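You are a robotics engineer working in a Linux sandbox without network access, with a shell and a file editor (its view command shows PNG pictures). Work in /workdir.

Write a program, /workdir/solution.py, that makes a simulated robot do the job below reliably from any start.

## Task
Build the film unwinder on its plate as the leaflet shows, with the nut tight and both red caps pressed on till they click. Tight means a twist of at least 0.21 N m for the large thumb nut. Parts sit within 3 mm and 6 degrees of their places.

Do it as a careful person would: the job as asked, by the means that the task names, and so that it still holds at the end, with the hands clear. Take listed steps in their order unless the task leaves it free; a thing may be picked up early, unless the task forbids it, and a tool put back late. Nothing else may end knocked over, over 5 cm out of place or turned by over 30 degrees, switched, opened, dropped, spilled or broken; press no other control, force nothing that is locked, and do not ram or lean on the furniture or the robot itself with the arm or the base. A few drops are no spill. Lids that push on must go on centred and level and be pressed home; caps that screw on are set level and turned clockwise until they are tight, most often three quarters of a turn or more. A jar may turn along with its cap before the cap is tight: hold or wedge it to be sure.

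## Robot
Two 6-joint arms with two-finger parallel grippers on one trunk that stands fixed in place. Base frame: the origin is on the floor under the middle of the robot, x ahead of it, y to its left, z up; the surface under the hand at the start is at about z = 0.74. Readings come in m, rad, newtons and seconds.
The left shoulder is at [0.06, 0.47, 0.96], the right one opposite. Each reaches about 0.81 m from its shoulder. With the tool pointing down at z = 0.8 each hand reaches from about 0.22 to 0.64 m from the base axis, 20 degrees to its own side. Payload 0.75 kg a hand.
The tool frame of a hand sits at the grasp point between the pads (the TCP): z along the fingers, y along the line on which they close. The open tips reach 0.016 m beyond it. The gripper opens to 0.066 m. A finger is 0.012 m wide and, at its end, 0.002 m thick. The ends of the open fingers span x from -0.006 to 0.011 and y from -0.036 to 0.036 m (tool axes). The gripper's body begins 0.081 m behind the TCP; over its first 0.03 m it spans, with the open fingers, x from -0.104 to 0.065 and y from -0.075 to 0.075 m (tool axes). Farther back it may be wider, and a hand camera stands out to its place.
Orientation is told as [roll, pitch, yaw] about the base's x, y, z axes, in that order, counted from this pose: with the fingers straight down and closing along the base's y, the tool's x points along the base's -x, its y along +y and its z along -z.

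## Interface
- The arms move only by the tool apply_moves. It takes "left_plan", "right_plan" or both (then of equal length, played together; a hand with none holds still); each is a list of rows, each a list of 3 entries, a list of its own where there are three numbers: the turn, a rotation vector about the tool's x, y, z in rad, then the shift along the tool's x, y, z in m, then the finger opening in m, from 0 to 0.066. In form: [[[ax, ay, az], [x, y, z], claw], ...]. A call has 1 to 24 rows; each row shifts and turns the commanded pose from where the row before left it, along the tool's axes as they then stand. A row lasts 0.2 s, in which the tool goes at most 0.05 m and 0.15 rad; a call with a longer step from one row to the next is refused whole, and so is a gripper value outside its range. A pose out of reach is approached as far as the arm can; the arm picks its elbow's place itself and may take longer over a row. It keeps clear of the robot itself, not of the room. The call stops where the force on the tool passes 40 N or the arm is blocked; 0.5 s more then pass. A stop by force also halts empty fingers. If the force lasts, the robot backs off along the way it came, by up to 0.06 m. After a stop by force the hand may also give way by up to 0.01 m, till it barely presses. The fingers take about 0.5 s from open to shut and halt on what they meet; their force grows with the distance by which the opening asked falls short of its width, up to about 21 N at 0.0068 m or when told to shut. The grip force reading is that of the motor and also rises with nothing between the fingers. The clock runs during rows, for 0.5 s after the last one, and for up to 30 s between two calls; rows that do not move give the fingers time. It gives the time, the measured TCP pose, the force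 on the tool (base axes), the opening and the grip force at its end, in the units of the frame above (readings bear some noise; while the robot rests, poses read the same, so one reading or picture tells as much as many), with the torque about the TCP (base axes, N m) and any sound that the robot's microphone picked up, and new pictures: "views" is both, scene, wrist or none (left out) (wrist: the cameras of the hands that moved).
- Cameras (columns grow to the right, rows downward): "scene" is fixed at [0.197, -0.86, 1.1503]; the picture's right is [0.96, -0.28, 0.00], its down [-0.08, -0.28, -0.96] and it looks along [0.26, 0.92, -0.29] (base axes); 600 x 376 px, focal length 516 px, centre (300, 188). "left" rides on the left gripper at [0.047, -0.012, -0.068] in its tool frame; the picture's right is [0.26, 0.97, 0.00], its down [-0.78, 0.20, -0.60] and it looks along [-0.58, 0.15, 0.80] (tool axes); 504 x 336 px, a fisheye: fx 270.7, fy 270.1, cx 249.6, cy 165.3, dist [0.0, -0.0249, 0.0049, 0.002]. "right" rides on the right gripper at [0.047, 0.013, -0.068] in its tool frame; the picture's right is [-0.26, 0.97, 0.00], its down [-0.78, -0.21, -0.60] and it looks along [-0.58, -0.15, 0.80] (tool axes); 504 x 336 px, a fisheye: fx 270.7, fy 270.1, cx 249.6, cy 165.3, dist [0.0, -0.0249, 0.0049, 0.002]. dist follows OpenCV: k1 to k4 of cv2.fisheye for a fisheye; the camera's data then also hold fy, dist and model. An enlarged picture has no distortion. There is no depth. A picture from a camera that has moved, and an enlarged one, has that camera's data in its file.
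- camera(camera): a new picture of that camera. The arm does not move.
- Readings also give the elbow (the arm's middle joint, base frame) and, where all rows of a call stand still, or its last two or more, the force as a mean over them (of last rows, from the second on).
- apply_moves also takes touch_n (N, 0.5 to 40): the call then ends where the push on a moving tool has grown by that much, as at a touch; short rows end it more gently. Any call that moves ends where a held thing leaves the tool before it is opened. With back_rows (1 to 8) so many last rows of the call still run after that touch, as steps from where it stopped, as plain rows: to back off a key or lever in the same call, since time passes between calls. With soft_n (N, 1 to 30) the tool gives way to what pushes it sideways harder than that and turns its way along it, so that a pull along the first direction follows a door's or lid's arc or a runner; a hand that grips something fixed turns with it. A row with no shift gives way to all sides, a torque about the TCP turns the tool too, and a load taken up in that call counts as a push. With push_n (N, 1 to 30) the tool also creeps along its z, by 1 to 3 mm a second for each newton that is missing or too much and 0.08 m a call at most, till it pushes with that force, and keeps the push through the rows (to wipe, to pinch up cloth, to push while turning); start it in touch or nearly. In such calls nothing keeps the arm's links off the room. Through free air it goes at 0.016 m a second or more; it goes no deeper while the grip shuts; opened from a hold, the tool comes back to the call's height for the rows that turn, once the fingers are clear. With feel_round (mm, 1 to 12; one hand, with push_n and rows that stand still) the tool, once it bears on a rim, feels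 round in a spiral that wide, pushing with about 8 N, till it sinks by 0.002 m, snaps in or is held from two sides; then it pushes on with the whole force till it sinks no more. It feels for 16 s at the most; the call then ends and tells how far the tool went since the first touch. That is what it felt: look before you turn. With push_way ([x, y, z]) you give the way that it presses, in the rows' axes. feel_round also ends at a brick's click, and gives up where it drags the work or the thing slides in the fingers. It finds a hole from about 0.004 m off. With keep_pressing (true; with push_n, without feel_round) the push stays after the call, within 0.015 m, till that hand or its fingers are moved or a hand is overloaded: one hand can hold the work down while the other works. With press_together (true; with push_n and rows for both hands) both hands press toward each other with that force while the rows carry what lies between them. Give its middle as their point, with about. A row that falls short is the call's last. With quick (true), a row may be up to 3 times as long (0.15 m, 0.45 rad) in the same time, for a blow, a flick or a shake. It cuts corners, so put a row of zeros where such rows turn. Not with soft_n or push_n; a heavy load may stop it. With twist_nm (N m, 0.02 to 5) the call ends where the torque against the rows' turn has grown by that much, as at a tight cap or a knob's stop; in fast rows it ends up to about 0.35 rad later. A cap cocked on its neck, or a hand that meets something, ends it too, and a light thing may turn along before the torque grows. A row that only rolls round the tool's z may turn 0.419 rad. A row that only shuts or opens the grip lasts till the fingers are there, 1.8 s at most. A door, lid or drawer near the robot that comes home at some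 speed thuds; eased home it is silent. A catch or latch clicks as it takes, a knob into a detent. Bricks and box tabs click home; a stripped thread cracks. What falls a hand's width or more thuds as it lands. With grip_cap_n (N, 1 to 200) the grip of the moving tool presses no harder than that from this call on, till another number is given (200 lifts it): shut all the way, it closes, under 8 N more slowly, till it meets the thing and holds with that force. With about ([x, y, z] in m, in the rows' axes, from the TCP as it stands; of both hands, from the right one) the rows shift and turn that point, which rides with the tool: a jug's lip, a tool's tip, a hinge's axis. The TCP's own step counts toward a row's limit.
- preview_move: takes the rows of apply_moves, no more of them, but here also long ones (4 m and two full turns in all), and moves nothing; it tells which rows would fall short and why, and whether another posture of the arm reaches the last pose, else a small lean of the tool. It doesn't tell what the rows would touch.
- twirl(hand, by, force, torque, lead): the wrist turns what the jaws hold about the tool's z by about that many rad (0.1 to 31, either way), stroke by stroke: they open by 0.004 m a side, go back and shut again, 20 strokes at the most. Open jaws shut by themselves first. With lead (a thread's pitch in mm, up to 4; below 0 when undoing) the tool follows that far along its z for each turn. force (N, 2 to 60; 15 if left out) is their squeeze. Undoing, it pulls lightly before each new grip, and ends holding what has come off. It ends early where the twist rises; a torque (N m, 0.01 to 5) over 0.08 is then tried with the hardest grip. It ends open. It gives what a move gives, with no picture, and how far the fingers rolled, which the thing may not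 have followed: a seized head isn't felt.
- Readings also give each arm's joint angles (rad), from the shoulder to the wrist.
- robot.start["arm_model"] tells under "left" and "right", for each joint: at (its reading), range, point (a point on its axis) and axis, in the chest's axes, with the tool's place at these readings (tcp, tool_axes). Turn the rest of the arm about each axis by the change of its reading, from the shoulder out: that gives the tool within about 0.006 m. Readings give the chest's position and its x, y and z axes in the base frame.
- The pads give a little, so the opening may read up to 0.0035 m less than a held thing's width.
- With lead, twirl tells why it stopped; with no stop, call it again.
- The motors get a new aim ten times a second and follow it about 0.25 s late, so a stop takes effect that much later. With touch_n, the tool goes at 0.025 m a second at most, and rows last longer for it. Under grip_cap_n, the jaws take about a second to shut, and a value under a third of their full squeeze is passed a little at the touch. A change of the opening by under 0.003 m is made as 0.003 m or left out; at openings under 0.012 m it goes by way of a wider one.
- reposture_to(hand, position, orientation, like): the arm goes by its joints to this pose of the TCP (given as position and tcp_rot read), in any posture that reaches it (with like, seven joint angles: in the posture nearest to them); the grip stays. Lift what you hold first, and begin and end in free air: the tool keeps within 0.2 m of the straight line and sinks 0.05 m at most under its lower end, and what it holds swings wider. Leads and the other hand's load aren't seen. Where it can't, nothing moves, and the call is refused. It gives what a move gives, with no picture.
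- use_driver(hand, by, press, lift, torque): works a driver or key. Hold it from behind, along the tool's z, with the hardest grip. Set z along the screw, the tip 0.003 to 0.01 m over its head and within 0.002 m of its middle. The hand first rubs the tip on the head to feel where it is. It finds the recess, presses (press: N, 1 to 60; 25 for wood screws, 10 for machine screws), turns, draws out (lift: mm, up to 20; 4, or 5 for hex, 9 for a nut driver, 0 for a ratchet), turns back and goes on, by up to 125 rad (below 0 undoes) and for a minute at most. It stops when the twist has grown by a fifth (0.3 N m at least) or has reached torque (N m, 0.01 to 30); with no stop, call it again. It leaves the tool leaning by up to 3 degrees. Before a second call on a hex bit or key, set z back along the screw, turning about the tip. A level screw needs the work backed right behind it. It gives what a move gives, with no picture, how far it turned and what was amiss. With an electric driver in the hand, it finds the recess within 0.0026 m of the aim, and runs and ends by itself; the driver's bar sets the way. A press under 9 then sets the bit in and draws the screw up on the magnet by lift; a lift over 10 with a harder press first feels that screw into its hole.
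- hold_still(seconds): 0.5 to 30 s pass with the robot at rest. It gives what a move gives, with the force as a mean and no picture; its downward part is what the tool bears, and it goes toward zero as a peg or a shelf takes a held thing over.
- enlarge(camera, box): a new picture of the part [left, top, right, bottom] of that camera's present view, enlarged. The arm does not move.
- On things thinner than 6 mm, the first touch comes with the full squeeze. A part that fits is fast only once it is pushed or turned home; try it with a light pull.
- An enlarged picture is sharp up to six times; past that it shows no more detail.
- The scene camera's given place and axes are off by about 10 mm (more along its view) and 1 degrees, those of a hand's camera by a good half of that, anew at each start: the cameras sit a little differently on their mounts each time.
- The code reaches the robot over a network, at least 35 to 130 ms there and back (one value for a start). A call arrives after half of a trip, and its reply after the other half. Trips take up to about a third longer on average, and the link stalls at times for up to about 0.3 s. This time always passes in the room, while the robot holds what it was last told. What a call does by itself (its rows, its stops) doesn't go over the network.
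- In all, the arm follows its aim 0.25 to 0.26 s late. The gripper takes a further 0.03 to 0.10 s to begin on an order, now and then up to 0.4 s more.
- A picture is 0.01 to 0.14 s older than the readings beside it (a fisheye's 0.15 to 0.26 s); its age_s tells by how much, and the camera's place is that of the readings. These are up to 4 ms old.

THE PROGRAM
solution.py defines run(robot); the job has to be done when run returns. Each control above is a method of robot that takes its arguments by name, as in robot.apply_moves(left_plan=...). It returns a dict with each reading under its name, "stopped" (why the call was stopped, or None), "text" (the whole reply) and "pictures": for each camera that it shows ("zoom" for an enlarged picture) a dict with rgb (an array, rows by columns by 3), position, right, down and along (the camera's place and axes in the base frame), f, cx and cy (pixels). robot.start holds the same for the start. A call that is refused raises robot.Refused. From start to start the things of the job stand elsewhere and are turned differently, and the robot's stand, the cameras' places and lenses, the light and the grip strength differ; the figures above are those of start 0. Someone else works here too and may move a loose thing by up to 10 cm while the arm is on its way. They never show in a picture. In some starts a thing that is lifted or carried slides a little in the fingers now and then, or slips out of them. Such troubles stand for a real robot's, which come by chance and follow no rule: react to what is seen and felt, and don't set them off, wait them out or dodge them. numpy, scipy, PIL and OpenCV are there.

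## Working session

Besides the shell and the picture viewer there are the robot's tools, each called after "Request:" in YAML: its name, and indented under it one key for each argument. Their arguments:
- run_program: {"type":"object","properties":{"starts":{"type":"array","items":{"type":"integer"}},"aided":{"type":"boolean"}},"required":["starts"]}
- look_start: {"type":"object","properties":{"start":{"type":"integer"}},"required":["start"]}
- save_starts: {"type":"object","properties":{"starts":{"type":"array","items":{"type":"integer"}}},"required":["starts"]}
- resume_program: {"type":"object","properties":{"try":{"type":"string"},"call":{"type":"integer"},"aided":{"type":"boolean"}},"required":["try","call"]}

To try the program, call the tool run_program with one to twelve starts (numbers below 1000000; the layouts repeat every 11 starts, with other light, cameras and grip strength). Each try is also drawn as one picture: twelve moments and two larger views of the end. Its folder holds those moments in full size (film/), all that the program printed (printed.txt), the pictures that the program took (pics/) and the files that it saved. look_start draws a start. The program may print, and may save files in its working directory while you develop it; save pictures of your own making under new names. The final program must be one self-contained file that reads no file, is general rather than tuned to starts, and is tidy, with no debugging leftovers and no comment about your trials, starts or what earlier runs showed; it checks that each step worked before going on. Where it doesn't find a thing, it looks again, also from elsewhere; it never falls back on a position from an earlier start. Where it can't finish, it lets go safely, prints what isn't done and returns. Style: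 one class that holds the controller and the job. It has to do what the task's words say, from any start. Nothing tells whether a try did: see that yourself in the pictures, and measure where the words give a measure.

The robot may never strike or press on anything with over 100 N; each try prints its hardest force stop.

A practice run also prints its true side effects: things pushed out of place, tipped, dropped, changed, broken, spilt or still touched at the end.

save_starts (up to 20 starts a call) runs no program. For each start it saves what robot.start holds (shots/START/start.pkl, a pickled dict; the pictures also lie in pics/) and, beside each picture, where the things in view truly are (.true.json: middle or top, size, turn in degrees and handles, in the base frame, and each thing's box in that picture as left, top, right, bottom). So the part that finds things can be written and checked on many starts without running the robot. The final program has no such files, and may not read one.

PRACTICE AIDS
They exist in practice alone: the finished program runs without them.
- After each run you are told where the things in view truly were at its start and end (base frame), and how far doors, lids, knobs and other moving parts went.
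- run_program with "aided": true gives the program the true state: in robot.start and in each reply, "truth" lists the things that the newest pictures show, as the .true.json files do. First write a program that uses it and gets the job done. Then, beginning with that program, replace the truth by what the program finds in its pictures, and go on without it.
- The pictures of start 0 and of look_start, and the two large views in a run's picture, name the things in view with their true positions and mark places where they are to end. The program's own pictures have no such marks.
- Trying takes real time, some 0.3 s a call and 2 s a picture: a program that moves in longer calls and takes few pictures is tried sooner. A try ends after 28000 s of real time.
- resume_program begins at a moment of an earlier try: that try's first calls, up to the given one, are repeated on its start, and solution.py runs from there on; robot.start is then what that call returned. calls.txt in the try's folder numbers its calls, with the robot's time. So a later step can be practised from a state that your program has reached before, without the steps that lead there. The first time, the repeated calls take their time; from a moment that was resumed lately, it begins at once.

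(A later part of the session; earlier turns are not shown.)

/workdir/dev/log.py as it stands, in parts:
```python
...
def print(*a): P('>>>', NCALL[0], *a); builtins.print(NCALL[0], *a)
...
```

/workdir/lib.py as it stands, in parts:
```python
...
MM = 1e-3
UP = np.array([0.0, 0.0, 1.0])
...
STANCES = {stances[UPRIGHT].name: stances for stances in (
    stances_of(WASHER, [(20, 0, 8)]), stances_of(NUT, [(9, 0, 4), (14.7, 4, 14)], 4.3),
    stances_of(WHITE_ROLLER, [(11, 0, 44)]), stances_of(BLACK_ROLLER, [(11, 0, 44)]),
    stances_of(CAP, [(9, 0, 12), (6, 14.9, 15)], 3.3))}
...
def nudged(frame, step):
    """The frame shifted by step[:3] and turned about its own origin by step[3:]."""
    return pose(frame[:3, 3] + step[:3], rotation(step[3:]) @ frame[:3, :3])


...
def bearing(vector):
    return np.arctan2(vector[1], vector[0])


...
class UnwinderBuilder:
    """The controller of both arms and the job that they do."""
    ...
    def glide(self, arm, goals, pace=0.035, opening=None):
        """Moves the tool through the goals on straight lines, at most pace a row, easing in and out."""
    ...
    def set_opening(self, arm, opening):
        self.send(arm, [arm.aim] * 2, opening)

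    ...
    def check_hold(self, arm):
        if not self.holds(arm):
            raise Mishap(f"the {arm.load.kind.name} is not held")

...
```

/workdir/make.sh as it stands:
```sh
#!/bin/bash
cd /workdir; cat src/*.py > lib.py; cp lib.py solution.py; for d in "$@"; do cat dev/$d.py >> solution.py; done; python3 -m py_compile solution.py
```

Request:
resume_program:
  try: "054_start96001"
  call: 732

```text
start 96001: the program ran to its end; ended at 1595 s after 660 calls; force stops 1, the hardest at 49 N; side effects: none; picture: runs/055_start96001/film.png
truly, at the start (base frame, m): brake washer middle [0.214, -0.134, 0.744], turned -169.0 degrees; roll hub middle [0.311, -0.288, 0.756], turned -145.0 degrees; guard film roll middle [0.315, 0.017, 0.755], turned -127.0 degrees; clamp disc middle [0.318, -0.136, 0.747], turned -34.0 degrees; black guide roller middle [0.594, -0.138, 0.762], turned 55.0 degrees; white guide roller middle [0.431, -0.008, 0.762], turned -2.0 degrees; large thumb nut middle [0.601, -0.224, 0.747], turned -117.0 degrees; red end cap middle [0.556, -0.323, 0.747], turned -91.0 degrees; red end cap middle [0.595, -0.346, 0.747], turned 45.0 degrees; red tape gun middle [0.409, -0.471, 0.769], turned 10.0 degrees; yellow lead middle [0.326, 0.129, 0.743]; yellow plug middle [0.451, 0.107, 0.746], turned 90.0 degrees; blue lead middle [0.326, 0.217, 0.743]; yellow plug middle [0.451, 0.151, 0.746], turned 90.0 degrees; blue plug middle [0.451, 0.195, 0.746], turned 90.0 degrees; brown carton left top flap middle [0.43, -0.635, 0.748], turned to 0.0 degrees (shut 90.0, open 0.0)
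truly, at the end (base frame, m): roll hub middle [0.48, -0.119, 0.772], turned -135.0 degrees; guard film roll middle [0.48, -0.119, 0.774], turned -153.0 degrees; clamp disc middle [0.48, -0.12, 0.796], turned -42.0 degrees; black guide roller middle [0.447, -0.217, 0.77], turned -32.0 degrees; white guide roller middle [0.513, -0.216, 0.77], turned -165.0 degrees; large thumb nut middle [0.48, -0.12, 0.81], turned -59.0 degrees; red end cap middle [0.447, -0.217, 0.801], turned -23.0 degrees; red end cap middle [0.513, -0.217, 0.801], turned 163.0 degrees; red lead middle [0.326, 0.305, 0.743]; blue lead middle [0.326, 0.217, 0.743]; red tape gun middle [0.409, -0.471, 0.769], turned 10.0 degrees; red plug middle [0.451, 0.327, 0.746], turned 90.0 degrees; white plug middle [0.451, 0.371, 0.746], turned 90.0 degrees; red plug middle [0.451, 0.283, 0.746], turned 90.0 degrees; blue plug middle [0.451, 0.239, 0.746], turned 90.0 degrees; yellow lead middle [0.326, 0.129, 0.743]
truly, parts that move: brown carton left top flap turns from 90 (shut) to 0 (open) degrees: 0 at the start, 0 to 0 on the way, 0 at the end
960 Mishap: the white roller is not where it was seen.
1120 Mishap: the black roller is not where it was seen.
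1389 The film unwinder is built.
```

```bash
cd /workdir; grep -n "ADVANCE\|>>>\|!!\|examine\|plan_righting\| grip \|put_down" runs/055_start96001/log.txt | cut -c1-210; grep -n "!!" runs/054_start96001/log.txt runs/053_start96001/log.txt | cut -c1-200
```

```text
1:ADVANCE 732 thumb nut
31:[759-765 t=834] examine  ('thumb nut', 'stance', 0, array([ 599.5, -224.7,  742.2]), '0.00')
33:ADVANCE 765 thumb nut
54:[781-782 t=850] grip  width 28.8 force 18.4
88:ADVANCE 812 thumb nut
111:[829-830 t=896] grip  width 28.9 force 17.8
120:[840-841 t=920] grip  width 28.8 force 18.8
129:[848-849 t=942] grip  width 28.9 force 18.3
138:[857-858 t=963] grip  width 28.9 force 18.0
148:[866-867 t=985] grip  width 29.1 force 18.0
157:[875-876 t=1007] grip  width 29.2 force 19.8
167:[884-885 t=1029] grip  width 29.2 force 19.7
176:[893-894 t=1052] grip  width 28.9 force 19.4
185:[902-903 t=1074] grip  width 28.6 force 17.4
194:[910-911 t=1095] grip  width 28.9 force 18.1
250:[942-943 t=1133] grip  width 28.8 force 18.1
277:ADVANCE 956 white roller
285:>>> 960 Mishap: the white roller is not where it was seen.
288:ADVANCE 961 white roller
358:[988-994 t=1188] examine  ('white roller', 'stance', 1, array([ 333.3, -152. ,  740. ]), '-0.59')
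360:ADVANCE 994 white roller
361:[994-994 t=1188] plan_righting  ('white roller', 'right', [0.07, 0.0, 6.1, -0.6, 2.1, 0.31, -0.28, 0.74])
380:[1007-1008 t=1204] grip  width 20.7 force 18.1
394:[1009-1021 t=1223] put_down  
415:[1035-1036 t=1238] grip  width 20.7 force 17.4
434:[1037-1053 t=1257] put_down  
438:[1053-1058 t=1263] examine  ('white roller', 'stance', 0, array([ 310.6, -281. ,  740.7]), '0.00')
439:ADVANCE 1058 white roller
462:[1076-1077 t=1281] grip  width 20.8 force 17.7
505:ADVANCE 1116 white roller
506:ADVANCE 1116 black roller
516:>>> 1120 Mishap: the black roller is not where it was seen.
519:ADVANCE 1121 black roller
589:[1148-1154 t=1362] examine  ('black roller', 'stance', 1, array([332.3, -34. , 740. ]), '2.41')
591:ADVANCE 1154 black roller
592:[1154-1154 t=1362] plan_righting  ('black roller', 'left', [0.07, 0.0, 5.14, -0.75, 0.45, 0.37, 0.04, 0.74])
613:[1168-1169 t=1381] grip  width 20.7 force 21.8
629:[1170-1183 t=1396] put_down  
649:[1197-1198 t=1412] grip  width 20.7 force 17.6
671:[1199-1214 t=1429] put_down  
675:[1214-1219 t=1435] examine  ('black roller', 'stance', 0, array([371.8,  37.1, 740. ]), '0.00')
676:ADVANCE 1219 black roller
701:[1238-1239 t=1456] grip  width 21.1 force 18.5
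749:ADVANCE 1285 black roller
750:ADVANCE 1285 red cap
773:[1302-1303 t=1514] grip  width 17.2 force 15.6
803:   !! 1333 apply_moves {'heard': 'snap'} None
810:ADVANCE 1338 red cap
811:ADVANCE 1338 red cap
834:[1355-1356 t=1561] grip  width 17.1 force 20.2
863:   !! 1384 apply_moves {'heard': 'snap'} None
870:ADVANCE 1389 red cap
871:>>> 1389 The film unwinder is built.
runs/053_start96001/log.txt:798:   !! 637 apply_moves {'heard': 'snap'} None
runs/053_start96001/log.txt:848:   !! 681 apply_moves {'heard': 'snap'} None
```

View /workdir/runs/055_start96001/film.png

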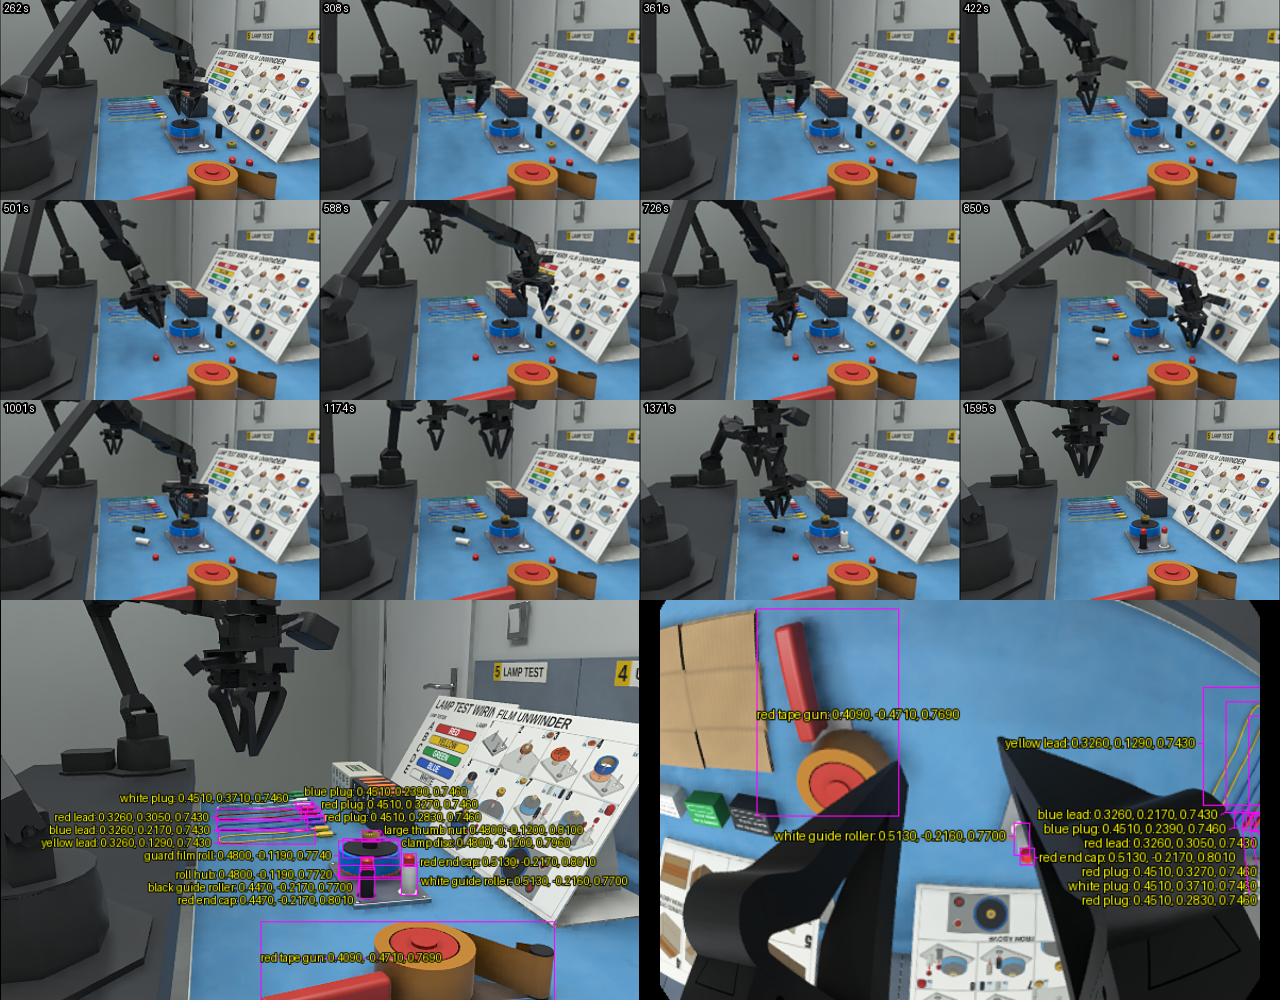

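```bash
cd /workdir; for n in 270 271 272 273 280 290 291 300 400 600 731 732 733; do echo "$(sed -n ${n}p runs/053_start96001/calls.txt) | $(sed -n ${n}p runs/054_start96001/calls.txt) | $(sed -n ${n}p runs/055_start96001/calls.txt)"; done; grep -n take_stock runs/055_start96001/log.txt | cut -c150-520
```

```text
270 262.1 s hold_still | 270 262.1 s hold_still | 270 262.1 s hold_still
271 262.2 s enlarge | 271 262.2 s enlarge | 271 262.2 s enlarge
272 263.5 s apply_moves | 272 265.4 s apply_moves | 272 265.4 s apply_moves
273 265.3 s apply_moves | 273 267.0 s apply_moves | 273 267.0 s apply_moves
280 270.7 s apply_moves | 280 272.4 s apply_moves | 280 272.4 s apply_moves
290 280.1 s apply_moves | 290 281.1 s apply_moves | 290 281.1 s apply_moves
291 282.5 s apply_moves | 291 282.5 s apply_moves | 291 283.1 s apply_moves
300 288.8 s apply_moves | 300 293.3 s apply_moves | 300 294.5 s apply_moves
400 482.0 s apply_moves | 400 414.7 s enlarge | 400 413.4 s enlarge
600 698.4 s apply_moves | 600 652.6 s apply_moves | 600 651.7 s apply_moves
 | 731 800.4 s hold_still | 731 800.1 s hold_still
 | 732 800.5 s enlarge | 732 800.2 s enlarge
 |  | 733 802.6 s apply_moves
480, -120, 790]), ('thumb nut', [602, -224, 740]), ('white roller', [340, -156, 740]), ('black roller', [342, -40, 740]), ('red cap', [356, -264, 740]), ('red cap', [558, -324, 740])]
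 [480, -120, 790]), ('thumb nut', [481, -118, 803]), ('white roller', [326, -146, 740]), ('black roller', [342, -40, 740]), ('red cap', [354, -262, 740]), ('red cap', [558, -322, 740])]
', [480, -120, 790]), ('thumb nut', [481, -118, 803]), ('white roller', [513, -217, 749]), ('black roller', [326, -26, 740]), ('red cap', [354, -264, 740]), ('red cap', [558, -322, 740])]
```

```bash
cd /workdir; rm dev/resume.txt; cat > dev/fall.py <<'EOF'


_take = UnwinderBuilder.take
def take(self, part, way, heading):
    arm = _take(self, part, way, heading)
    if part.kind.name in STANCES and not getattr(part, 'dropped', False):
        part.dropped = True
        tool = self.tool(arm); rng = np.random.default_rng(int(abs(tool[0, 3]) * 1e7))
        az = bearing(tool[:3, 3] - arm.shoulder); out = np.array([np.cos(az), np.sin(az), 0])
        turn = rng.choice([-1, 1]) * rng.uniform(.6, .85) * out if rng.random() < .5 or way[1] > .3 else -(.95 - way[1]) * np.cross(UP, out)
        self.glide(arm, [nudged(tool, np.r_[0, 0, 0, turn])]); print('DROP', part.kind.name, tool[:2, 3] * 1e3)
        self.set_opening(arm, part.kind.width + 10 * MM); self.check_hold(arm)
    return arm
UnwinderBuilder.take = take
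EOF
./make.sh log fall
```

```text
(no output)
```

Request:
run_program:
  starts: [96001,96003,96007]

```text
start 96001: the program ran to its end; ended at 1309 s after 1130 calls; force stops 0; side effects: none; picture: runs/056_start96001/film.png
truly, at the start (base frame, m): brake washer middle [0.214, -0.134, 0.744], turned -169.0 degrees; roll hub middle [0.311, -0.288, 0.756], turned -145.0 degrees; guard film roll middle [0.315, 0.017, 0.755], turned -127.0 degrees; clamp disc middle [0.318, -0.136, 0.747], turned -34.0 degrees; black guide roller middle [0.594, -0.138, 0.762], turned 55.0 degrees; white guide roller middle [0.431, -0.008, 0.762], turned -2.0 degrees; large thumb nut middle [0.601, -0.224, 0.747], turned -117.0 degrees; red end cap middle [0.556, -0.323, 0.747], turned -91.0 degrees; red end cap middle [0.595, -0.346, 0.747], turned 45.0 degrees; red tape gun middle [0.409, -0.471, 0.769], turned 10.0 degrees; yellow lead middle [0.326, 0.129, 0.743]; yellow plug middle [0.451, 0.107, 0.746], turned 90.0 degrees; blue lead middle [0.326, 0.217, 0.743]; yellow plug middle [0.451, 0.151, 0.746], turned 90.0 degrees; blue plug middle [0.451, 0.195, 0.746], turned 90.0 degrees; brown carton left top flap middle [0.43, -0.635, 0.748], turned to 0.0 degrees (shut 90.0, open 0.0)
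truly, at the end (base frame, m): 
truly, parts that move: brown carton left top flap turns from 90 (shut) to 0 (open) degrees: 0 at the start, 0 to 0 on the way, 0 at the end
70 DROP brake washer [ 246.2 -161.2]
71 Mishap: the brake washer is not held.
342 DROP thumb nut [ 599.  -223.1]
343 Mishap: the thumb nut is not held.
667 DROP white roller [434.2  -1.8]
668 Mishap: the white roller is not held.
873 DROP black roller [ 599.  -136.4]
874 Mishap: the black roller is not held.
908 Mishap: the black roller lies out of reach.
944 Mishap: the black roller is not where it was seen.
980 Mishap: the black roller is not where it was seen.
1019 Mishap: the black roller is not where it was seen.
1058 Mishap: the black roller is not where it was seen.
1091 Mishap: the black roller lies out of reach.
1127 Mishap: the black roller is not where it was seen.
1127 Giving up: the black roller is not where it was seen. Not fitted: black roller, red cap, red cap.

start 96003: the program ran to its end; ended at 969 s after 794 calls; force stops 0; side effects: none; picture: runs/056_start96003/film.png
truly, at the start (base frame, m): brake washer middle [0.445, -0.154, 0.744], turned -165.0 degrees; roll hub middle [0.335, -0.287, 0.756], turned 96.0 degrees; guard film roll middle [0.314, 0.02, 0.755], turned -119.0 degrees; clamp disc middle [0.333, -0.137, 0.747], turned 108.0 degrees; black guide roller middle [0.562, 0.002, 0.762], turned 99.0 degrees; white guide roller middle [0.442, -0.335, 0.762], turned 60.0 degrees; large thumb nut middle [0.649, -0.236, 0.747], turned 131.0 degrees; red end cap middle [0.434, -0.232, 0.747], turned -77.0 degrees; red end cap middle [0.62, -0.18, 0.747], turned 100.0 degrees; yellow lead middle [0.376, 0.129, 0.743]; blue lead middle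 [0.376, 0.217, 0.743]; red tape gun middle [0.459, -0.471, 0.769], turned 10.0 degrees; yellow plug middle [0.501, 0.107, 0.746], turned 90.0 degrees; yellow plug middle [0.501, 0.151, 0.746], turned 90.0 degrees; blue plug middle [0.501, 0.195, 0.746], turned 90.0 degrees; red lead middle [0.376, 0.305, 0.743]
truly, at the end (base frame, m): roll hub middle [0.53, -0.12, 0.772], turned 99.0 degrees; guard film roll middle [0.53, -0.119, 0.774], turned -161.0 degrees; clamp disc middle [0.531, -0.12, 0.796], turned 91.0 degrees; black guide roller middle [0.562, 0.002, 0.762], turned 99.0 degrees; white guide roller middle [0.333, -0.023, 0.751], turned 147.0 degrees; large thumb nut middle [0.53, -0.12, 0.81], turned -166.0 degrees; red end cap middle [0.434, -0.232, 0.747], turned -77.0 degrees; red end cap middle [0.62, -0.18, 0.747], turned 100.0 degrees; red lead middle [0.376, 0.305, 0.743]; blue lead middle [0.376, 0.217, 0.743]; red tape gun middle [0.459, -0.471, 0.769], turned 10.0 degrees; red plug middle [0.501, 0.327, 0.746], turned 90.0 degrees; white plug middle [0.501, 0.371, 0.746], turned 90.0 degrees; red plug middle [0.501, 0.283, 0.746], turned 90.0 degrees; yellow lead middle [0.376, 0.129, 0.743]; blue plug middle [0.501, 0.239, 0.746], turned 90.0 degrees
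truly, parts that move: brown carton left bottom flap turns from 90 (shut) to 0 (open) degrees: 0 at the start, 0 to 0 on the way, 0 at the end; brown carton left wall turns from 90 (shut) to 0 (open) degrees: 2 at the start, 2 to 2 on the way, 2 at the end; brown carton left top flap turns from 90 (shut) to 0 (open) degrees: 0 at the start, 0 to 0 on the way, 0 at the end
71 DROP brake washer [ 446.5 -153.2]
72 Mishap: the brake washer is not held.
335 DROP thumb nut [ 646.8 -236.4]
336 Mishap: the thumb nut is not held.
607 DROP white roller [ 444.2 -325.6]
608 Mishap: the white roller is not held.
646 Mishap: the white roller is not where it was seen.
726 Mishap: the right arm stopped: out of reach.
743 Mishap: the hand met something at the white roller.
757 Mishap: the hand met something at the white roller.
768 Mishap: the hand met something at the white roller.
781 Mishap: the hand met something at the white roller.
791 Mishap: the hand met something at the white roller.
791 Giving up: the hand met something at the white roller. Not fitted: white roller, black roller, red cap, red cap.

start 96007: the program ran to its end; ended at 1354 s after 1213 calls; force stops 0; side effects: none; picture: runs/056_start96007/film.png
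truly, at the start (base frame, m): brake washer middle [0.648, -0.139, 0.744], turned 5.0 degrees; roll hub middle [0.372, -0.259, 0.756], turned -97.0 degrees; guard film roll middle [0.306, 0.059, 0.755], turned 111.0 degrees; clamp disc middle [0.41, -0.114, 0.747], turned -60.0 degrees; black guide roller middle [0.505, -0.245, 0.762], turned -79.0 degrees; white guide roller middle [0.272, -0.209, 0.762], turned -142.0 degrees; large thumb nut middle [0.469, 0.017, 0.747], turned -141.0 degrees; red end cap middle [0.421, 0.08, 0.747], turned 132.0 degrees; red end cap middle [0.319, -0.09, 0.747], turned -132.0 degrees; yellow lead middle [0.376, 0.179, 0.743]; red tape gun middle [0.459, -0.421, 0.769], turned 10.0 degrees; blue lead middle [0.376, 0.267, 0.743]; yellow plug middle [0.501, 0.157, 0.746], turned 90.0 degrees; yellow plug middle [0.501, 0.201, 0.746], turned 90.0 degrees; blue plug middle [0.501, 0.245, 0.746], turned 90.0 degrees; red lead middle [0.376, 0.355, 0.743]
truly, at the end (base frame, m): roll hub middle [0.53, -0.07, 0.772], turned -13.0 degrees; guard film roll middle [0.529, -0.07, 0.774], turned 77.0 degrees; clamp disc middle [0.53, -0.07, 0.796], turned -60.0 degrees; black guide roller middle [0.497, -0.167, 0.77], turned 169.0 degrees; white guide roller middle [0.563, -0.167, 0.77], turned -114.0 degrees; large thumb nut middle [0.53, -0.07, 0.81], turned -68.0 degrees; red end cap middle [0.497, -0.167, 0.801], turned -169.0 degrees; red end cap middle [0.563, -0.167, 0.801], turned 108.0 degrees; red lead middle [0.376, 0.355, 0.743]; blue lead middle [0.376, 0.267, 0.743]; red tape gun middle [0.459, -0.421, 0.769], turned 10.0 degrees; yellow lead middle [0.376, 0.179, 0.743]; brown carton left bottom flap middle [0.33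, -0.585, 0.748], turned to 0.0 degrees (shut 90.0, open 0.0); red plug middle [0.501, 0.333, 0.746], turned 90.0 degrees; blue plug middle [0.501, 0.289, 0.746], turned 90.0 degrees; blue plug middle [0.501, 0.245, 0.746], turned 90.0 degrees
truly, parts that move: brown carton left bottom flap turns from 90 (shut) to 0 (open) degrees: 0 at the start, 0 to 0 on the way, 0 at the end; brown carton left wall turns from 90 (shut) to 0 (open) degrees: 2 at the start, 2 to 2 on the way, 2 at the end; brown carton left top flap turns from 90 (shut) to 0 (open) degrees: 0 at the start, 0 to 0 on the way, 0 at the end
67 DROP brake washer [ 646.6 -150.1]
68 Mishap: the brake washer is not held.
110 Mishap: the brake washer is not where it was seen.
381 DROP thumb nut [470.3   9.9]
382 Mishap: the thumb nut is not held.
792 DROP white roller [ 280.1 -210.2]
793 Mishap: the white roller is not held.
906 DROP black roller [ 510.3 -251.2]
907 Mishap: the black roller is not held.
1020 DROP red cap [324.9 -95. ]
1021 Mishap: the red cap is not held.
1123 DROP red cap [426.6  72.8]
1124 Mishap: the red cap is not held.
1210 The film unwinder is built.
```

```bash
cd /workdir && ls && ls runs | tail -20 && wc -l src/*.py && cat make.sh && diff -rq src bak/src_044
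```

```text
L.sh
__pycache__
bak
dev
ed.py
lib.py
make.sh
mont.py
pics
reg
runs
shots
solution.py
src
start0
t1.py
v
050_start95011
051_start95012
052_start96001
052_start96002
052_start96003
052_start96004
052_start96005
052_start96006
052_start96007
052_start96008
052_start96009
052_start96010
052_start96011
053_start96001
053_start96005
054_start96001
055_start96001
056_start96001
056_start96003
056_start96007
  136 src/a_head.py
  104 src/b_geom.py
  250 src/c_edges.py
  143 src/d_maps.py
  151 src/e_plan.py
  316 src/f_ctrl.py
  164 src/g_job.py
  274 src/h_hand.py
  227 src/i_fast.py
 1765 total
#!/bin/bash
cd /workdir; cat src/*.py > lib.py; cp lib.py solution.py; for d in "$@"; do cat dev/$d.py >> solution.py; done; python3 -m py_compile solution.py
Files src/a_head.py and bak/src_044/a_head.py differ
Files src/d_maps.py and bak/src_044/d_maps.py differ
Files src/e_plan.py and bak/src_044/e_plan.py differ
Files src/f_ctrl.py and bak/src_044/f_ctrl.py differ
Files src/g_job.py and bak/src_044/g_job.py differ
Files src/h_hand.py and bak/src_044/h_hand.py differ
Files src/i_fast.py and bak/src_044/i_fast.py differ
```

```bash
cd /workdir && cat src/a_head.py src/i_fast.py
```

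```text
"""Builds the film unwinder on its plate, in the order of the leaflet.

Each arm first calibrates its joints and its camera against the plate and its own fingertips. Every part is
then found, measured between the fingers, threaded onto its post under closed-loop control, and checked.
Poses are 4x4 matrices, lengths metres, angles radians.
"""
from functools import partial
from types import SimpleNamespace

import cv2
import numpy as np

MM = 1e-3
UP = np.array([0.0, 0.0, 1.0])
TABLE = 0.74
CELL = 2 * MM                                  # of maps of the bench
BENCH_AREA = (0.1, 0.8, -0.56, 0.46)           # x from, x to, y from, y to
PLATFORM_EDGE, PLATFORM_TOP = 0.174, 0.84      # of the robot's own stand
BACK_ROW = 0.66                                # from this x on, what stands on the bench hides what is behind it
CARRY_HEIGHT = TABLE + 0.092                   # of a carried part's foot

# The plate, in its own frame: origin in the middle of its top, y towards the spindle.
PLATE_HALF = (59.15 * MM, 91.1 * MM)
PLATE_THICKNESS = 8 * MM
SPINDLE_AT = (0.0, 35 * MM)
POSTS_AT = ((-33 * MM, -62 * MM), (33 * MM, -62 * MM))
MARK_RADIUS = 15 * MM
SPINDLE_TOP, POST_TOP = 65 * MM, 54 * MM
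NUT_SEAT, PITCH = 55.5 * MM, 1.25 * MM
TIGHT, FIRM, HARD = 0.21, 0.27, 0.4            # twists, in N m: asked for, aimed at, and not to be passed
CAP_PUSH = 24.0                                # newtons, at most

# Colours, as boxes of hue (degrees from -60), saturation and value, in pictures balanced on the bench's colour.
BENCH_COLOUR = np.array([0.655, 1.0, 1.26])
BENCH = [(188, 224, 0.32, 0.67, 0.15, 1.0)]
TAN = [(21, 39, 0.3, 0.75, 0.1, 1.0)]
ORANGE = [(8, 25, 0.52, 1.0, 0.15, 1.0), (8, 38, 0.33, 1.0, 0.96, 1.0)]
BLUE = [(195, 222, 0.68, 1.0, 0.3, 1.0), (180, 230, 0.03, 1.0, 0.96, 1.0)]
CARD = [(26, 55, 0.14, 0.55, 0.15, 1.0)]
BRASS = [(35, 125, 0.25, 1.0, 0.1, 1.0), (35, 75, 0.1, 1.0, 0.93, 1.0)]
BLACK = [(-60, 300, 0.0, 0.3, 0.0, 0.48), (-60, 300, 0.0, 1.0, 0.0, 0.19)]
WHITE = [(-60, 300, 0.0, 0.3, 0.45, 1.0)]
RED = [(-55, 8, 0.3, 1.0, 0.15, 1.0)]
BLOWN_OUT = 245                                # level of green from which glare leaves bare metal no colour


UPRIGHT, LYING, UPTURNED = 0, 1, 2             # a part's stance, in quarter turns from standing on its foot


def kind_of_part(name, tints, solid, bore, grip, rims=(), smooth=True, stance=UPRIGHT):
    """A part as it rests on the bench, in millimetres.

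    solid: its cylinders (radius, bottom, top);
    grip: the width between the fingers, their depth below the top and their distance from the axis;
    rims: further circles that show (radius, height); smooth: whether its flanks have a clean outline.
    """
    solid, (width, depth, offset) = np.array(solid) * MM, np.array(grip) * MM
    return SimpleNamespace(name=name, tints=tints, solid=solid, bore=bore * MM, stance=stance,
                           rims=np.array(rims) * MM, smooth=smooth, width=width, depth=depth, offset=offset,
                           radius=solid[:, 0].max(), height=width if stance == LYING else solid[:, 2].max())


def stances_of(kind, solid, bore=None):
    """A part upright, on its side and, if its foot is unlike its top and has the given bore, upside down.

    solid: its cylinders, with those that don't show while it stands.
    """
    width, height = kind.width / MM, kind.height / MM
    stances = [kind, kind_of_part(kind.name, kind.tints, solid, 0, (width, width / 2 + 6, 0), stance=LYING)]
    if bore is not None:
        solid = [(radius, height - top, height - bottom) for radius, bottom, top in solid]
        stances.append(kind_of_part(kind.name, kind.tints, solid, bore, (width, 12, 0), (), kind.smooth, UPTURNED))
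    return stances


WASHER = kind_of_part("brake washer", TAN, [(20, 0, 8)], 6.5, (40, 7, 0))
HUB = kind_of_part("roll hub", ORANGE, [(52, 0, 3), (13, 3, 32)], 6.5, (26, 9.5, 0))
ROLL = kind_of_part("film roll", BLUE, [(52, 0, 30)], 38, (14, 10, 45), rims=[(40.1, 30)])
DISC = kind_of_part("clamp disc", BLACK, [(46, 0, 3), (13, 3, 15)], 6.5, (26, 9.5, 0))
NUT = kind_of_part("thumb nut", BRASS, [(14.2, 0, 14)], 4.3, (29.5, 10, 0), smooth=False)
WHITE_ROLLER = kind_of_part("white roller", WHITE, [(11, 0, 44)], 4.5, (22, 18, 0))
BLACK_ROLLER = kind_of_part("black roller", BLACK, [(11, 0, 44)], 4.5, (22, 18, 0))
CAP = kind_of_part("red cap", RED, [(9, 0, 12), (6, 14.9, 15)], 0, (18, 11.5, 0))
# The parts that the fingers can span, and so stand up again after a fall.
STANCES = {stances[UPRIGHT].name: stances for stances in (
    stances_of(WASHER, [(20, 0, 8)]), stances_of(NUT, [(9, 0, 4), (14.7, 4, 14)], 4.3),
    stances_of(WHITE_ROLLER, [(11, 0, 44)]), stances_of(BLACK_ROLLER, [(11, 0, 44)]),
    stances_of(CAP, [(9, 0, 12), (6, 14.9, 15)], 3.3))}
STANDING_SPREAD = [0.01, 0.01, 0.003, 0.015, 0.015, 0.001]    # of the frame of a part that stands on the bench

# The arm.
HANDS = ("left", "right")
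JOINTS = [0, 1, 3, 4, 5, 6]                    # the joints that move, among the seven that are read
SHOULDER = 1
WRIST_TO_TCP = 0.2
UPPER_ARM, FOREARM = 0.306, 0.3
LONGEST_REACH = 0.596                          # shoulder to wrist
LEAST_BEND, SHARPEST_BEND = 0.14, 2.05         # of the wrist
LEANS = np.arange(-0.675, 0.91, 0.075)
TILTING = LEANS[[-2, 0]]                       # from one of these leans to the other, a held part makes a quarter turn
HEADINGS = np.arange(-2.4, 2.41, 0.15)
# Friction gives each joint a dead band: the shoulder's by its edges going up and down, the others by half its width.
SHOULDER_LEADS = (-0.034, 0.007)
PLAY = np.array([2.2, 0, 4.0, 2.0, 2.5, 2.5]) * 1e-3
LEAST_TURN_ROUND = np.array([0.7, 5, 1.5, 0.6, 0.9, 0.9]) * 1e-3
USUAL_LEADS = np.array([(-4, -40, -6, -10, -12, -8), (4, 12, 14, 10, 6, 8)]) * 1e-3
LARGEST_LEADS = np.array([(-30, -70, -60, -80, -80, -200), (30, 80, 60, 80, 80, 200)]) * 1e-3
DOWNWARD = np.diag([-1.0, 1.0, -1.0])
FULL_OPENING = 0.066
SQUEEZE = 9 * MM                               # by how much the opening asked falls short of a part's width
TRAVEL_HEIGHT = 0.87
FRICTION_PUSH, TOUCH = 3.0, 5.0                # newtons: read while going down freely, and beyond that at a touch
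RELAY_COST = 4.0
PECKS, MISHAPS = 8, 8                          # how many to bear, at one shoulder and with one part
# How a part may have slid in the fingers: along the tool's x and z in millimetres, and round its y.
SLIDES = [(0, 0, 0), (0, 5, 0), (0, -5, 0), (5, 0, 0), (-5, 0, 0), (0, 0, 0.2), (0, 0, -0.2), (0, 9, 0)]
FISHEYE_FOCAL, FISHEYE_CENTRE = 270.0, np.array([252.0, 168.0])
SURVEY_SHIFTS = ((0, 0), (0.04, 0.07), (-0.03, -0.07))
# Postures over the plate: turn of the heading, lean, height and opening. A post is searched from a slant,
# since from straight above the mark round its foot looks like a roller.
PLATE_VIEWS = [(0, 0, 0.95, 0.066), (0.5, 0.3, 0.9, 0.05), (0, 0.5, 0.88, 0.04), (-0.5, 0.15, 0.92, 0.066),
               (0, 0.2, 0.87, 0.055)]
POST_VIEWS = [(turn, 0.2, 0.93, FULL_OPENING) for turn in (0, 0.6, -0.6)]
BENCH_VIEW = (0, 0.25, 0.88, FULL_OPENING)

# A finger, in the tool frame: its tip, and how its sides spread with the distance behind the tip.
TIP_X = (-3.0 * MM, 6.8 * MM)
TIP_Z = 15.9 * MM
TIP_THICKNESS = 2 * MM
SPREAD_BACK, SPREAD_FRONT, SPREAD_OUT, SPREAD_IN = 0.353, 0.207, 0.417, 0.096
# Boxes in the tool frame, each as x from, x to, y to either side, z from, z to: rail, camera and bracket.
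HAND_BOXES = np.array([(-40, 25, 75, -111, -81), (40, 65, 33, -105, -68), (-120, -65, 30, -150, -100)]) * MM

# Spread of an arm's unknowns: joint offsets, sag under gravity, place and turn of the camera on its mount.
CALIBRATION_SPREAD = np.r_[[0.04] * 6, 0.03, 0.03, 0.03, 0.05, 0.05, [0.007] * 3, [0.007] * 3]


    # -------------------------------------------------------------------------------------------- fastening

    def snapped(self, since):
        return any(word in sound for sound in self.sounds[since:] for word in ("snap", "click"))

    def press_cap(self, arm, cap, since):
        """Pushes the held cap down, step by step, until it is heard to click."""
        easy = (arm.aim, arm.way)
        for _ in range(20):
            if self.snapped(since) or self.force(arm)[2] > CAP_PUSH:
                break
            self.correct(arm, np.r_[-1.5 * MM * UP, 0, 0, 0], cap.held[:3, 3])
        self.ease_off(arm, *easy)
        cap.clicked = self.snapped(since)
        if not cap.clicked:
            raise Mishap("the red cap did not click")

    def start_nut(self, arm, nut, heading):
        """Turns the held nut into the thread, keeping it centred and lightly pressed."""
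        foot, place = nut.held[:3, 3], self.seat(nut, self.held_frame(arm)[2, 3] - self.plate[2, 3])
        for turned in np.arange(0.1, 0.95, 0.1):
            miss = self.miss(arm, self.carrying(arm, place, heading - turned), foot)
            miss[2] = np.clip((self.force(arm)[2] - FRICTION_PUSH - 3) * 0.25 * MM, -1.5 * MM, 1.5 * MM)
            self.correct(arm, miss * (0.6, 0.6, 1, 1, 1, 1), foot)
        if not self.is_seated(arm):
            raise Mishap("the thumb nut did not take the thread")

    def swing(self, arm, place, grip, first, last):
        """Turns the hand about the spindle from one heading to another."""
        headings = np.linspace(first, last, int(abs(first - last) / 0.098) + 2)[1:]
        self.glide(arm, [turned_to(place, heading) @ grip for heading in headings])

    @staticmethod
    def is_tight(nut):
        """Whether the twists felt show it, despite their noise: the lower they are, the more of them it takes."""
        return any(np.sum(np.array(nut.twists) > twist) >= count for twist, count in ((HARD, 1), (FIRM, 3), (TIGHT, 8)))

    def wring(self, arm, nut, place, grip, stroke):
        """One stroke in short steps, till the nut is tight or the fingers skid round it. Gives the last heading."""
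        headings = np.linspace(stroke.first, stroke.last, int((stroke.first - stroke.last) / 0.15) + 2)
        for first, last in zip(headings, headings[1:]):
            self.swing(arm, place, grip, first, last)
            nut.twists.append(self.twist(arm))
            skidded = apart(self.tool(arm), turned_to(place, last) @ grip) > 4.5 * MM
            if self.is_tight(nut) or skidded and max(nut.twists[-3:]) > TIGHT / 1.5:
                break
        return last

    def tighten(self, nut):
        """Runs the nut down stroke by stroke, measuring it between them, until it is down and tight."""
        costs = self.costs(nut, self.seat(nut, NUT_SEAT), nut.post)
        for tried in nut.strokes:
            discourage(costs, tried.way, tried.first)
        stroke = best_stroke(costs)
        if stroke is None:
            raise Mishap("there is no room to turn the thumb nut")
        nut.strokes.append(stroke)
        hand, lean, side = stroke.way
        arm, grip, pad = self.arms[hand], grip_pose(NUT, lean, side), (0, 0, TIP_Z)
        advance = PITCH * (stroke.first - stroke.last) / (2 * np.pi)
        self.approach(arm, nut, grip, stroke.first)
        levels = []
        while len(levels) < 20 * MM / advance:
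            levels.append(nut.frame[2, 3] - self.plate[2, 3])
            place, heading = self.seat(nut, levels[-1]), stroke.last
            self.grip(arm, nut, grip, stroke.first)
            if levels[-1] > NUT_SEAT + advance + 0.8 * MM:
                self.swing(arm, place - MM * UP, grip, stroke.first, stroke.last)
            else:
                heading = self.wring(arm, nut, place, grip, stroke)
            self.let_go(arm)
            if self.is_tight(nut):
                return self.withdraw(arm)
            self.swing(arm, place, grip, heading, stroke.first)
            self.settle(arm, turned_to(place, stroke.first) @ grip, pad, 1.5 * MM, 3 * MM, 4 * MM, 4)
            if not self.inspect(arm, nut, levels[-1]):
                raise Mishap("the thumb nut left the spindle")
        raise Mishap("the thumb nut does not get tight")

    # ---------------------------------------------------------------------------------------------- the job

    def nearest_arm(self, place):
        return min(self.arms.values(), key=lambda arm: np.linalg.norm(place - arm.shoulder))

    def search(self, part):
        """Looks for a part on its post, if it has been held, then over the whole bench; both from several places."""
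        arm = self.nearest_arm(self.seat(part))
        if part.kind.stance != UPRIGHT:
            part.kind = STANCES[part.kind.name][UPRIGHT]
        for posture in POST_VIEWS if part.held is not None else ():
            self.view_place(arm, self.seat(part, 0), *posture)
            if self.inspect(arm, part, part.level):
                return
        self.searches += 1
        self.take_stock(self.overview(SURVEY_SHIFTS[self.searches % len(SURVEY_SHIFTS)]))
        if part.frame is None:
            raise Mishap(f"the {part.kind.name} was not found")
        if part.held is not None and part.kind.name in STANCES:
            self.examine(self.nearest_arm(part.frame[:3, 3]), part)

    def examine(self, arm, part):
        """Looks from above at a part that may have toppled, and finds its stance and its place."""
        self.view_place(arm, part.frame[:3, 3], *BENCH_VIEW)
        view = self.look_at(arm, carried(part.frame, (0, 0, part.kind.height / 2)), 0.06)
        part.kind, part.frame = find_stance(view, STANCES[part.kind.name], part.frame,
                                            lambda points: self.hidden(view, points, part))

    def stand_up(self, part):
        """Takes a toppled part to a free place, and there tilts it by a quarter turn at a time until it stands."""
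        plan = self.plan_righting(part)
        part.tries.append(plan)
        before, after = TILTING if np.cos(plan.taking - bearing(part.frame[:3, 0])) > 0 else TILTING[::-1]
        arm = self.take(part, plan.way, plan.taking)
        self.put_down(arm, plan.stop, plan.leaving)
        for kind in STANCES[part.kind.name][part.kind.stance - 1::-1]:
            self.take(part, (arm.hand, before, 0), plan.leaving)
            part.kind, part.held = kind, inverse(grip_pose(kind, after, 0))
            self.put_down(arm, plan.stop, plan.leaving)
        self.examine(arm, part)

    def mount(self, part):
        """Takes a part to its post, or to a free place on the way there."""
        plan = self.plan(part)
        part.tries.append(plan)
        arm = self.take(part, plan.way, plan.taking)
        if plan.stop is not None:
            return self.put_down(arm, plan.stop, plan.leaving)
        since = len(self.sounds)
        self.thread_on(arm, part, plan.leaving)
        if part.kind is NUT:
            self.start_nut(arm, part, plan.leaving)
        elif part.kind is CAP:
            self.press_cap(arm, part, since)
        self.let_go(arm)
        self.withdraw(arm)
        if not self.inspect(arm, part, part.level):
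            raise Mishap(f"the {part.kind.name} is not seen on its post")

    def is_home(self, part):
        """Whether a part was last seen down on its seat and, if it is a cap, was heard to click."""
        down = self.on_post(part) and self.from_seat(part, part.frame)[1] < 2.5 * MM
        return down and (part.clicked or part.kind is not CAP)

    def advance(self, part):
        """Does what a part needs next. True once it is fitted."""
        if part.fitted:
            return True
        if part.frame is None:
            self.search(part)
        elif part.kind.stance != UPRIGHT:
            self.stand_up(part)
        elif part.kind is NUT and self.on_post(part):
            self.tighten(part)
            part.fitted = True
        elif self.is_home(part):
            part.frame, part.fitted = pose(self.seat(part)), True
        else:
            self.mount(part)
        return part.fitted

    def unload(self, arm):
        """Frees a hand of its part: where it is, if it is seated or has slipped, else at a free place."""
        part = arm.load
        if not self.holds(arm):
            self.let_go(arm)
            part.frame = None
        elif self.is_seated(arm) or part.kind is NUT and self.on_post(part):
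            self.let_go(arm)
        else:
            self.lift(arm)
            self.regain(arm)
            rows = [(self.costs(part, place)[part.tries[-1].way], place) for place in self.free_places(part)]
            if not rows:
                raise Mishap(f"there is no free place for the {part.kind.name}")
            row, place = min(rows, key=lambda each: each[0].min())
            self.put_down(arm, place, HEADINGS[row.argmin()])

    def recover(self):
        """After a mishap, empties both hands and takes them up into free air."""
        for arm in self.arms.values():
            if arm.load is not None:
                self.unload(arm)
            self.rise(arm, TRAVEL_HEIGHT + 0.02)
            self.regain(arm)

    def persist(self, step):
        """Repeats a step until it says that it is done, recovering from mishaps. Gives up after too many."""
        mishaps, upset = [], False
        for _ in range(4 * MISHAPS):
            try:
                if upset:
                    self.recover()
                    upset = False
                if step():
                    return
            except Mishap as mishap:
                print(f"Mishap: {mishap}.")
                mishaps.append(mishap)
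                upset = True
                if len(mishaps) >= MISHAPS:
                    raise
        raise Mishap("the work makes no progress")

    def clear_hands(self):
        self.recover()
        for arm in self.arms.values():
            self.park(arm)
        return True

    def build(self):
        try:
            self.persist(self.survey)
            for part in self.parts:
                self.persist(partial(self.advance, part))
            print("The film unwinder is built.")
        except Mishap as mishap:
            missing = [part.kind.name for part in self.parts if not part.fitted] or ["all parts"]
            print(f"Giving up: {mishap}. Not fitted: {', '.join(missing)}.")
        try:
            self.persist(self.clear_hands)
        except Mishap as mishap:
            print(f"The hands could not be parked: {mishap}.")


def run(robot):
    UnwinderBuilder(robot).build()
```

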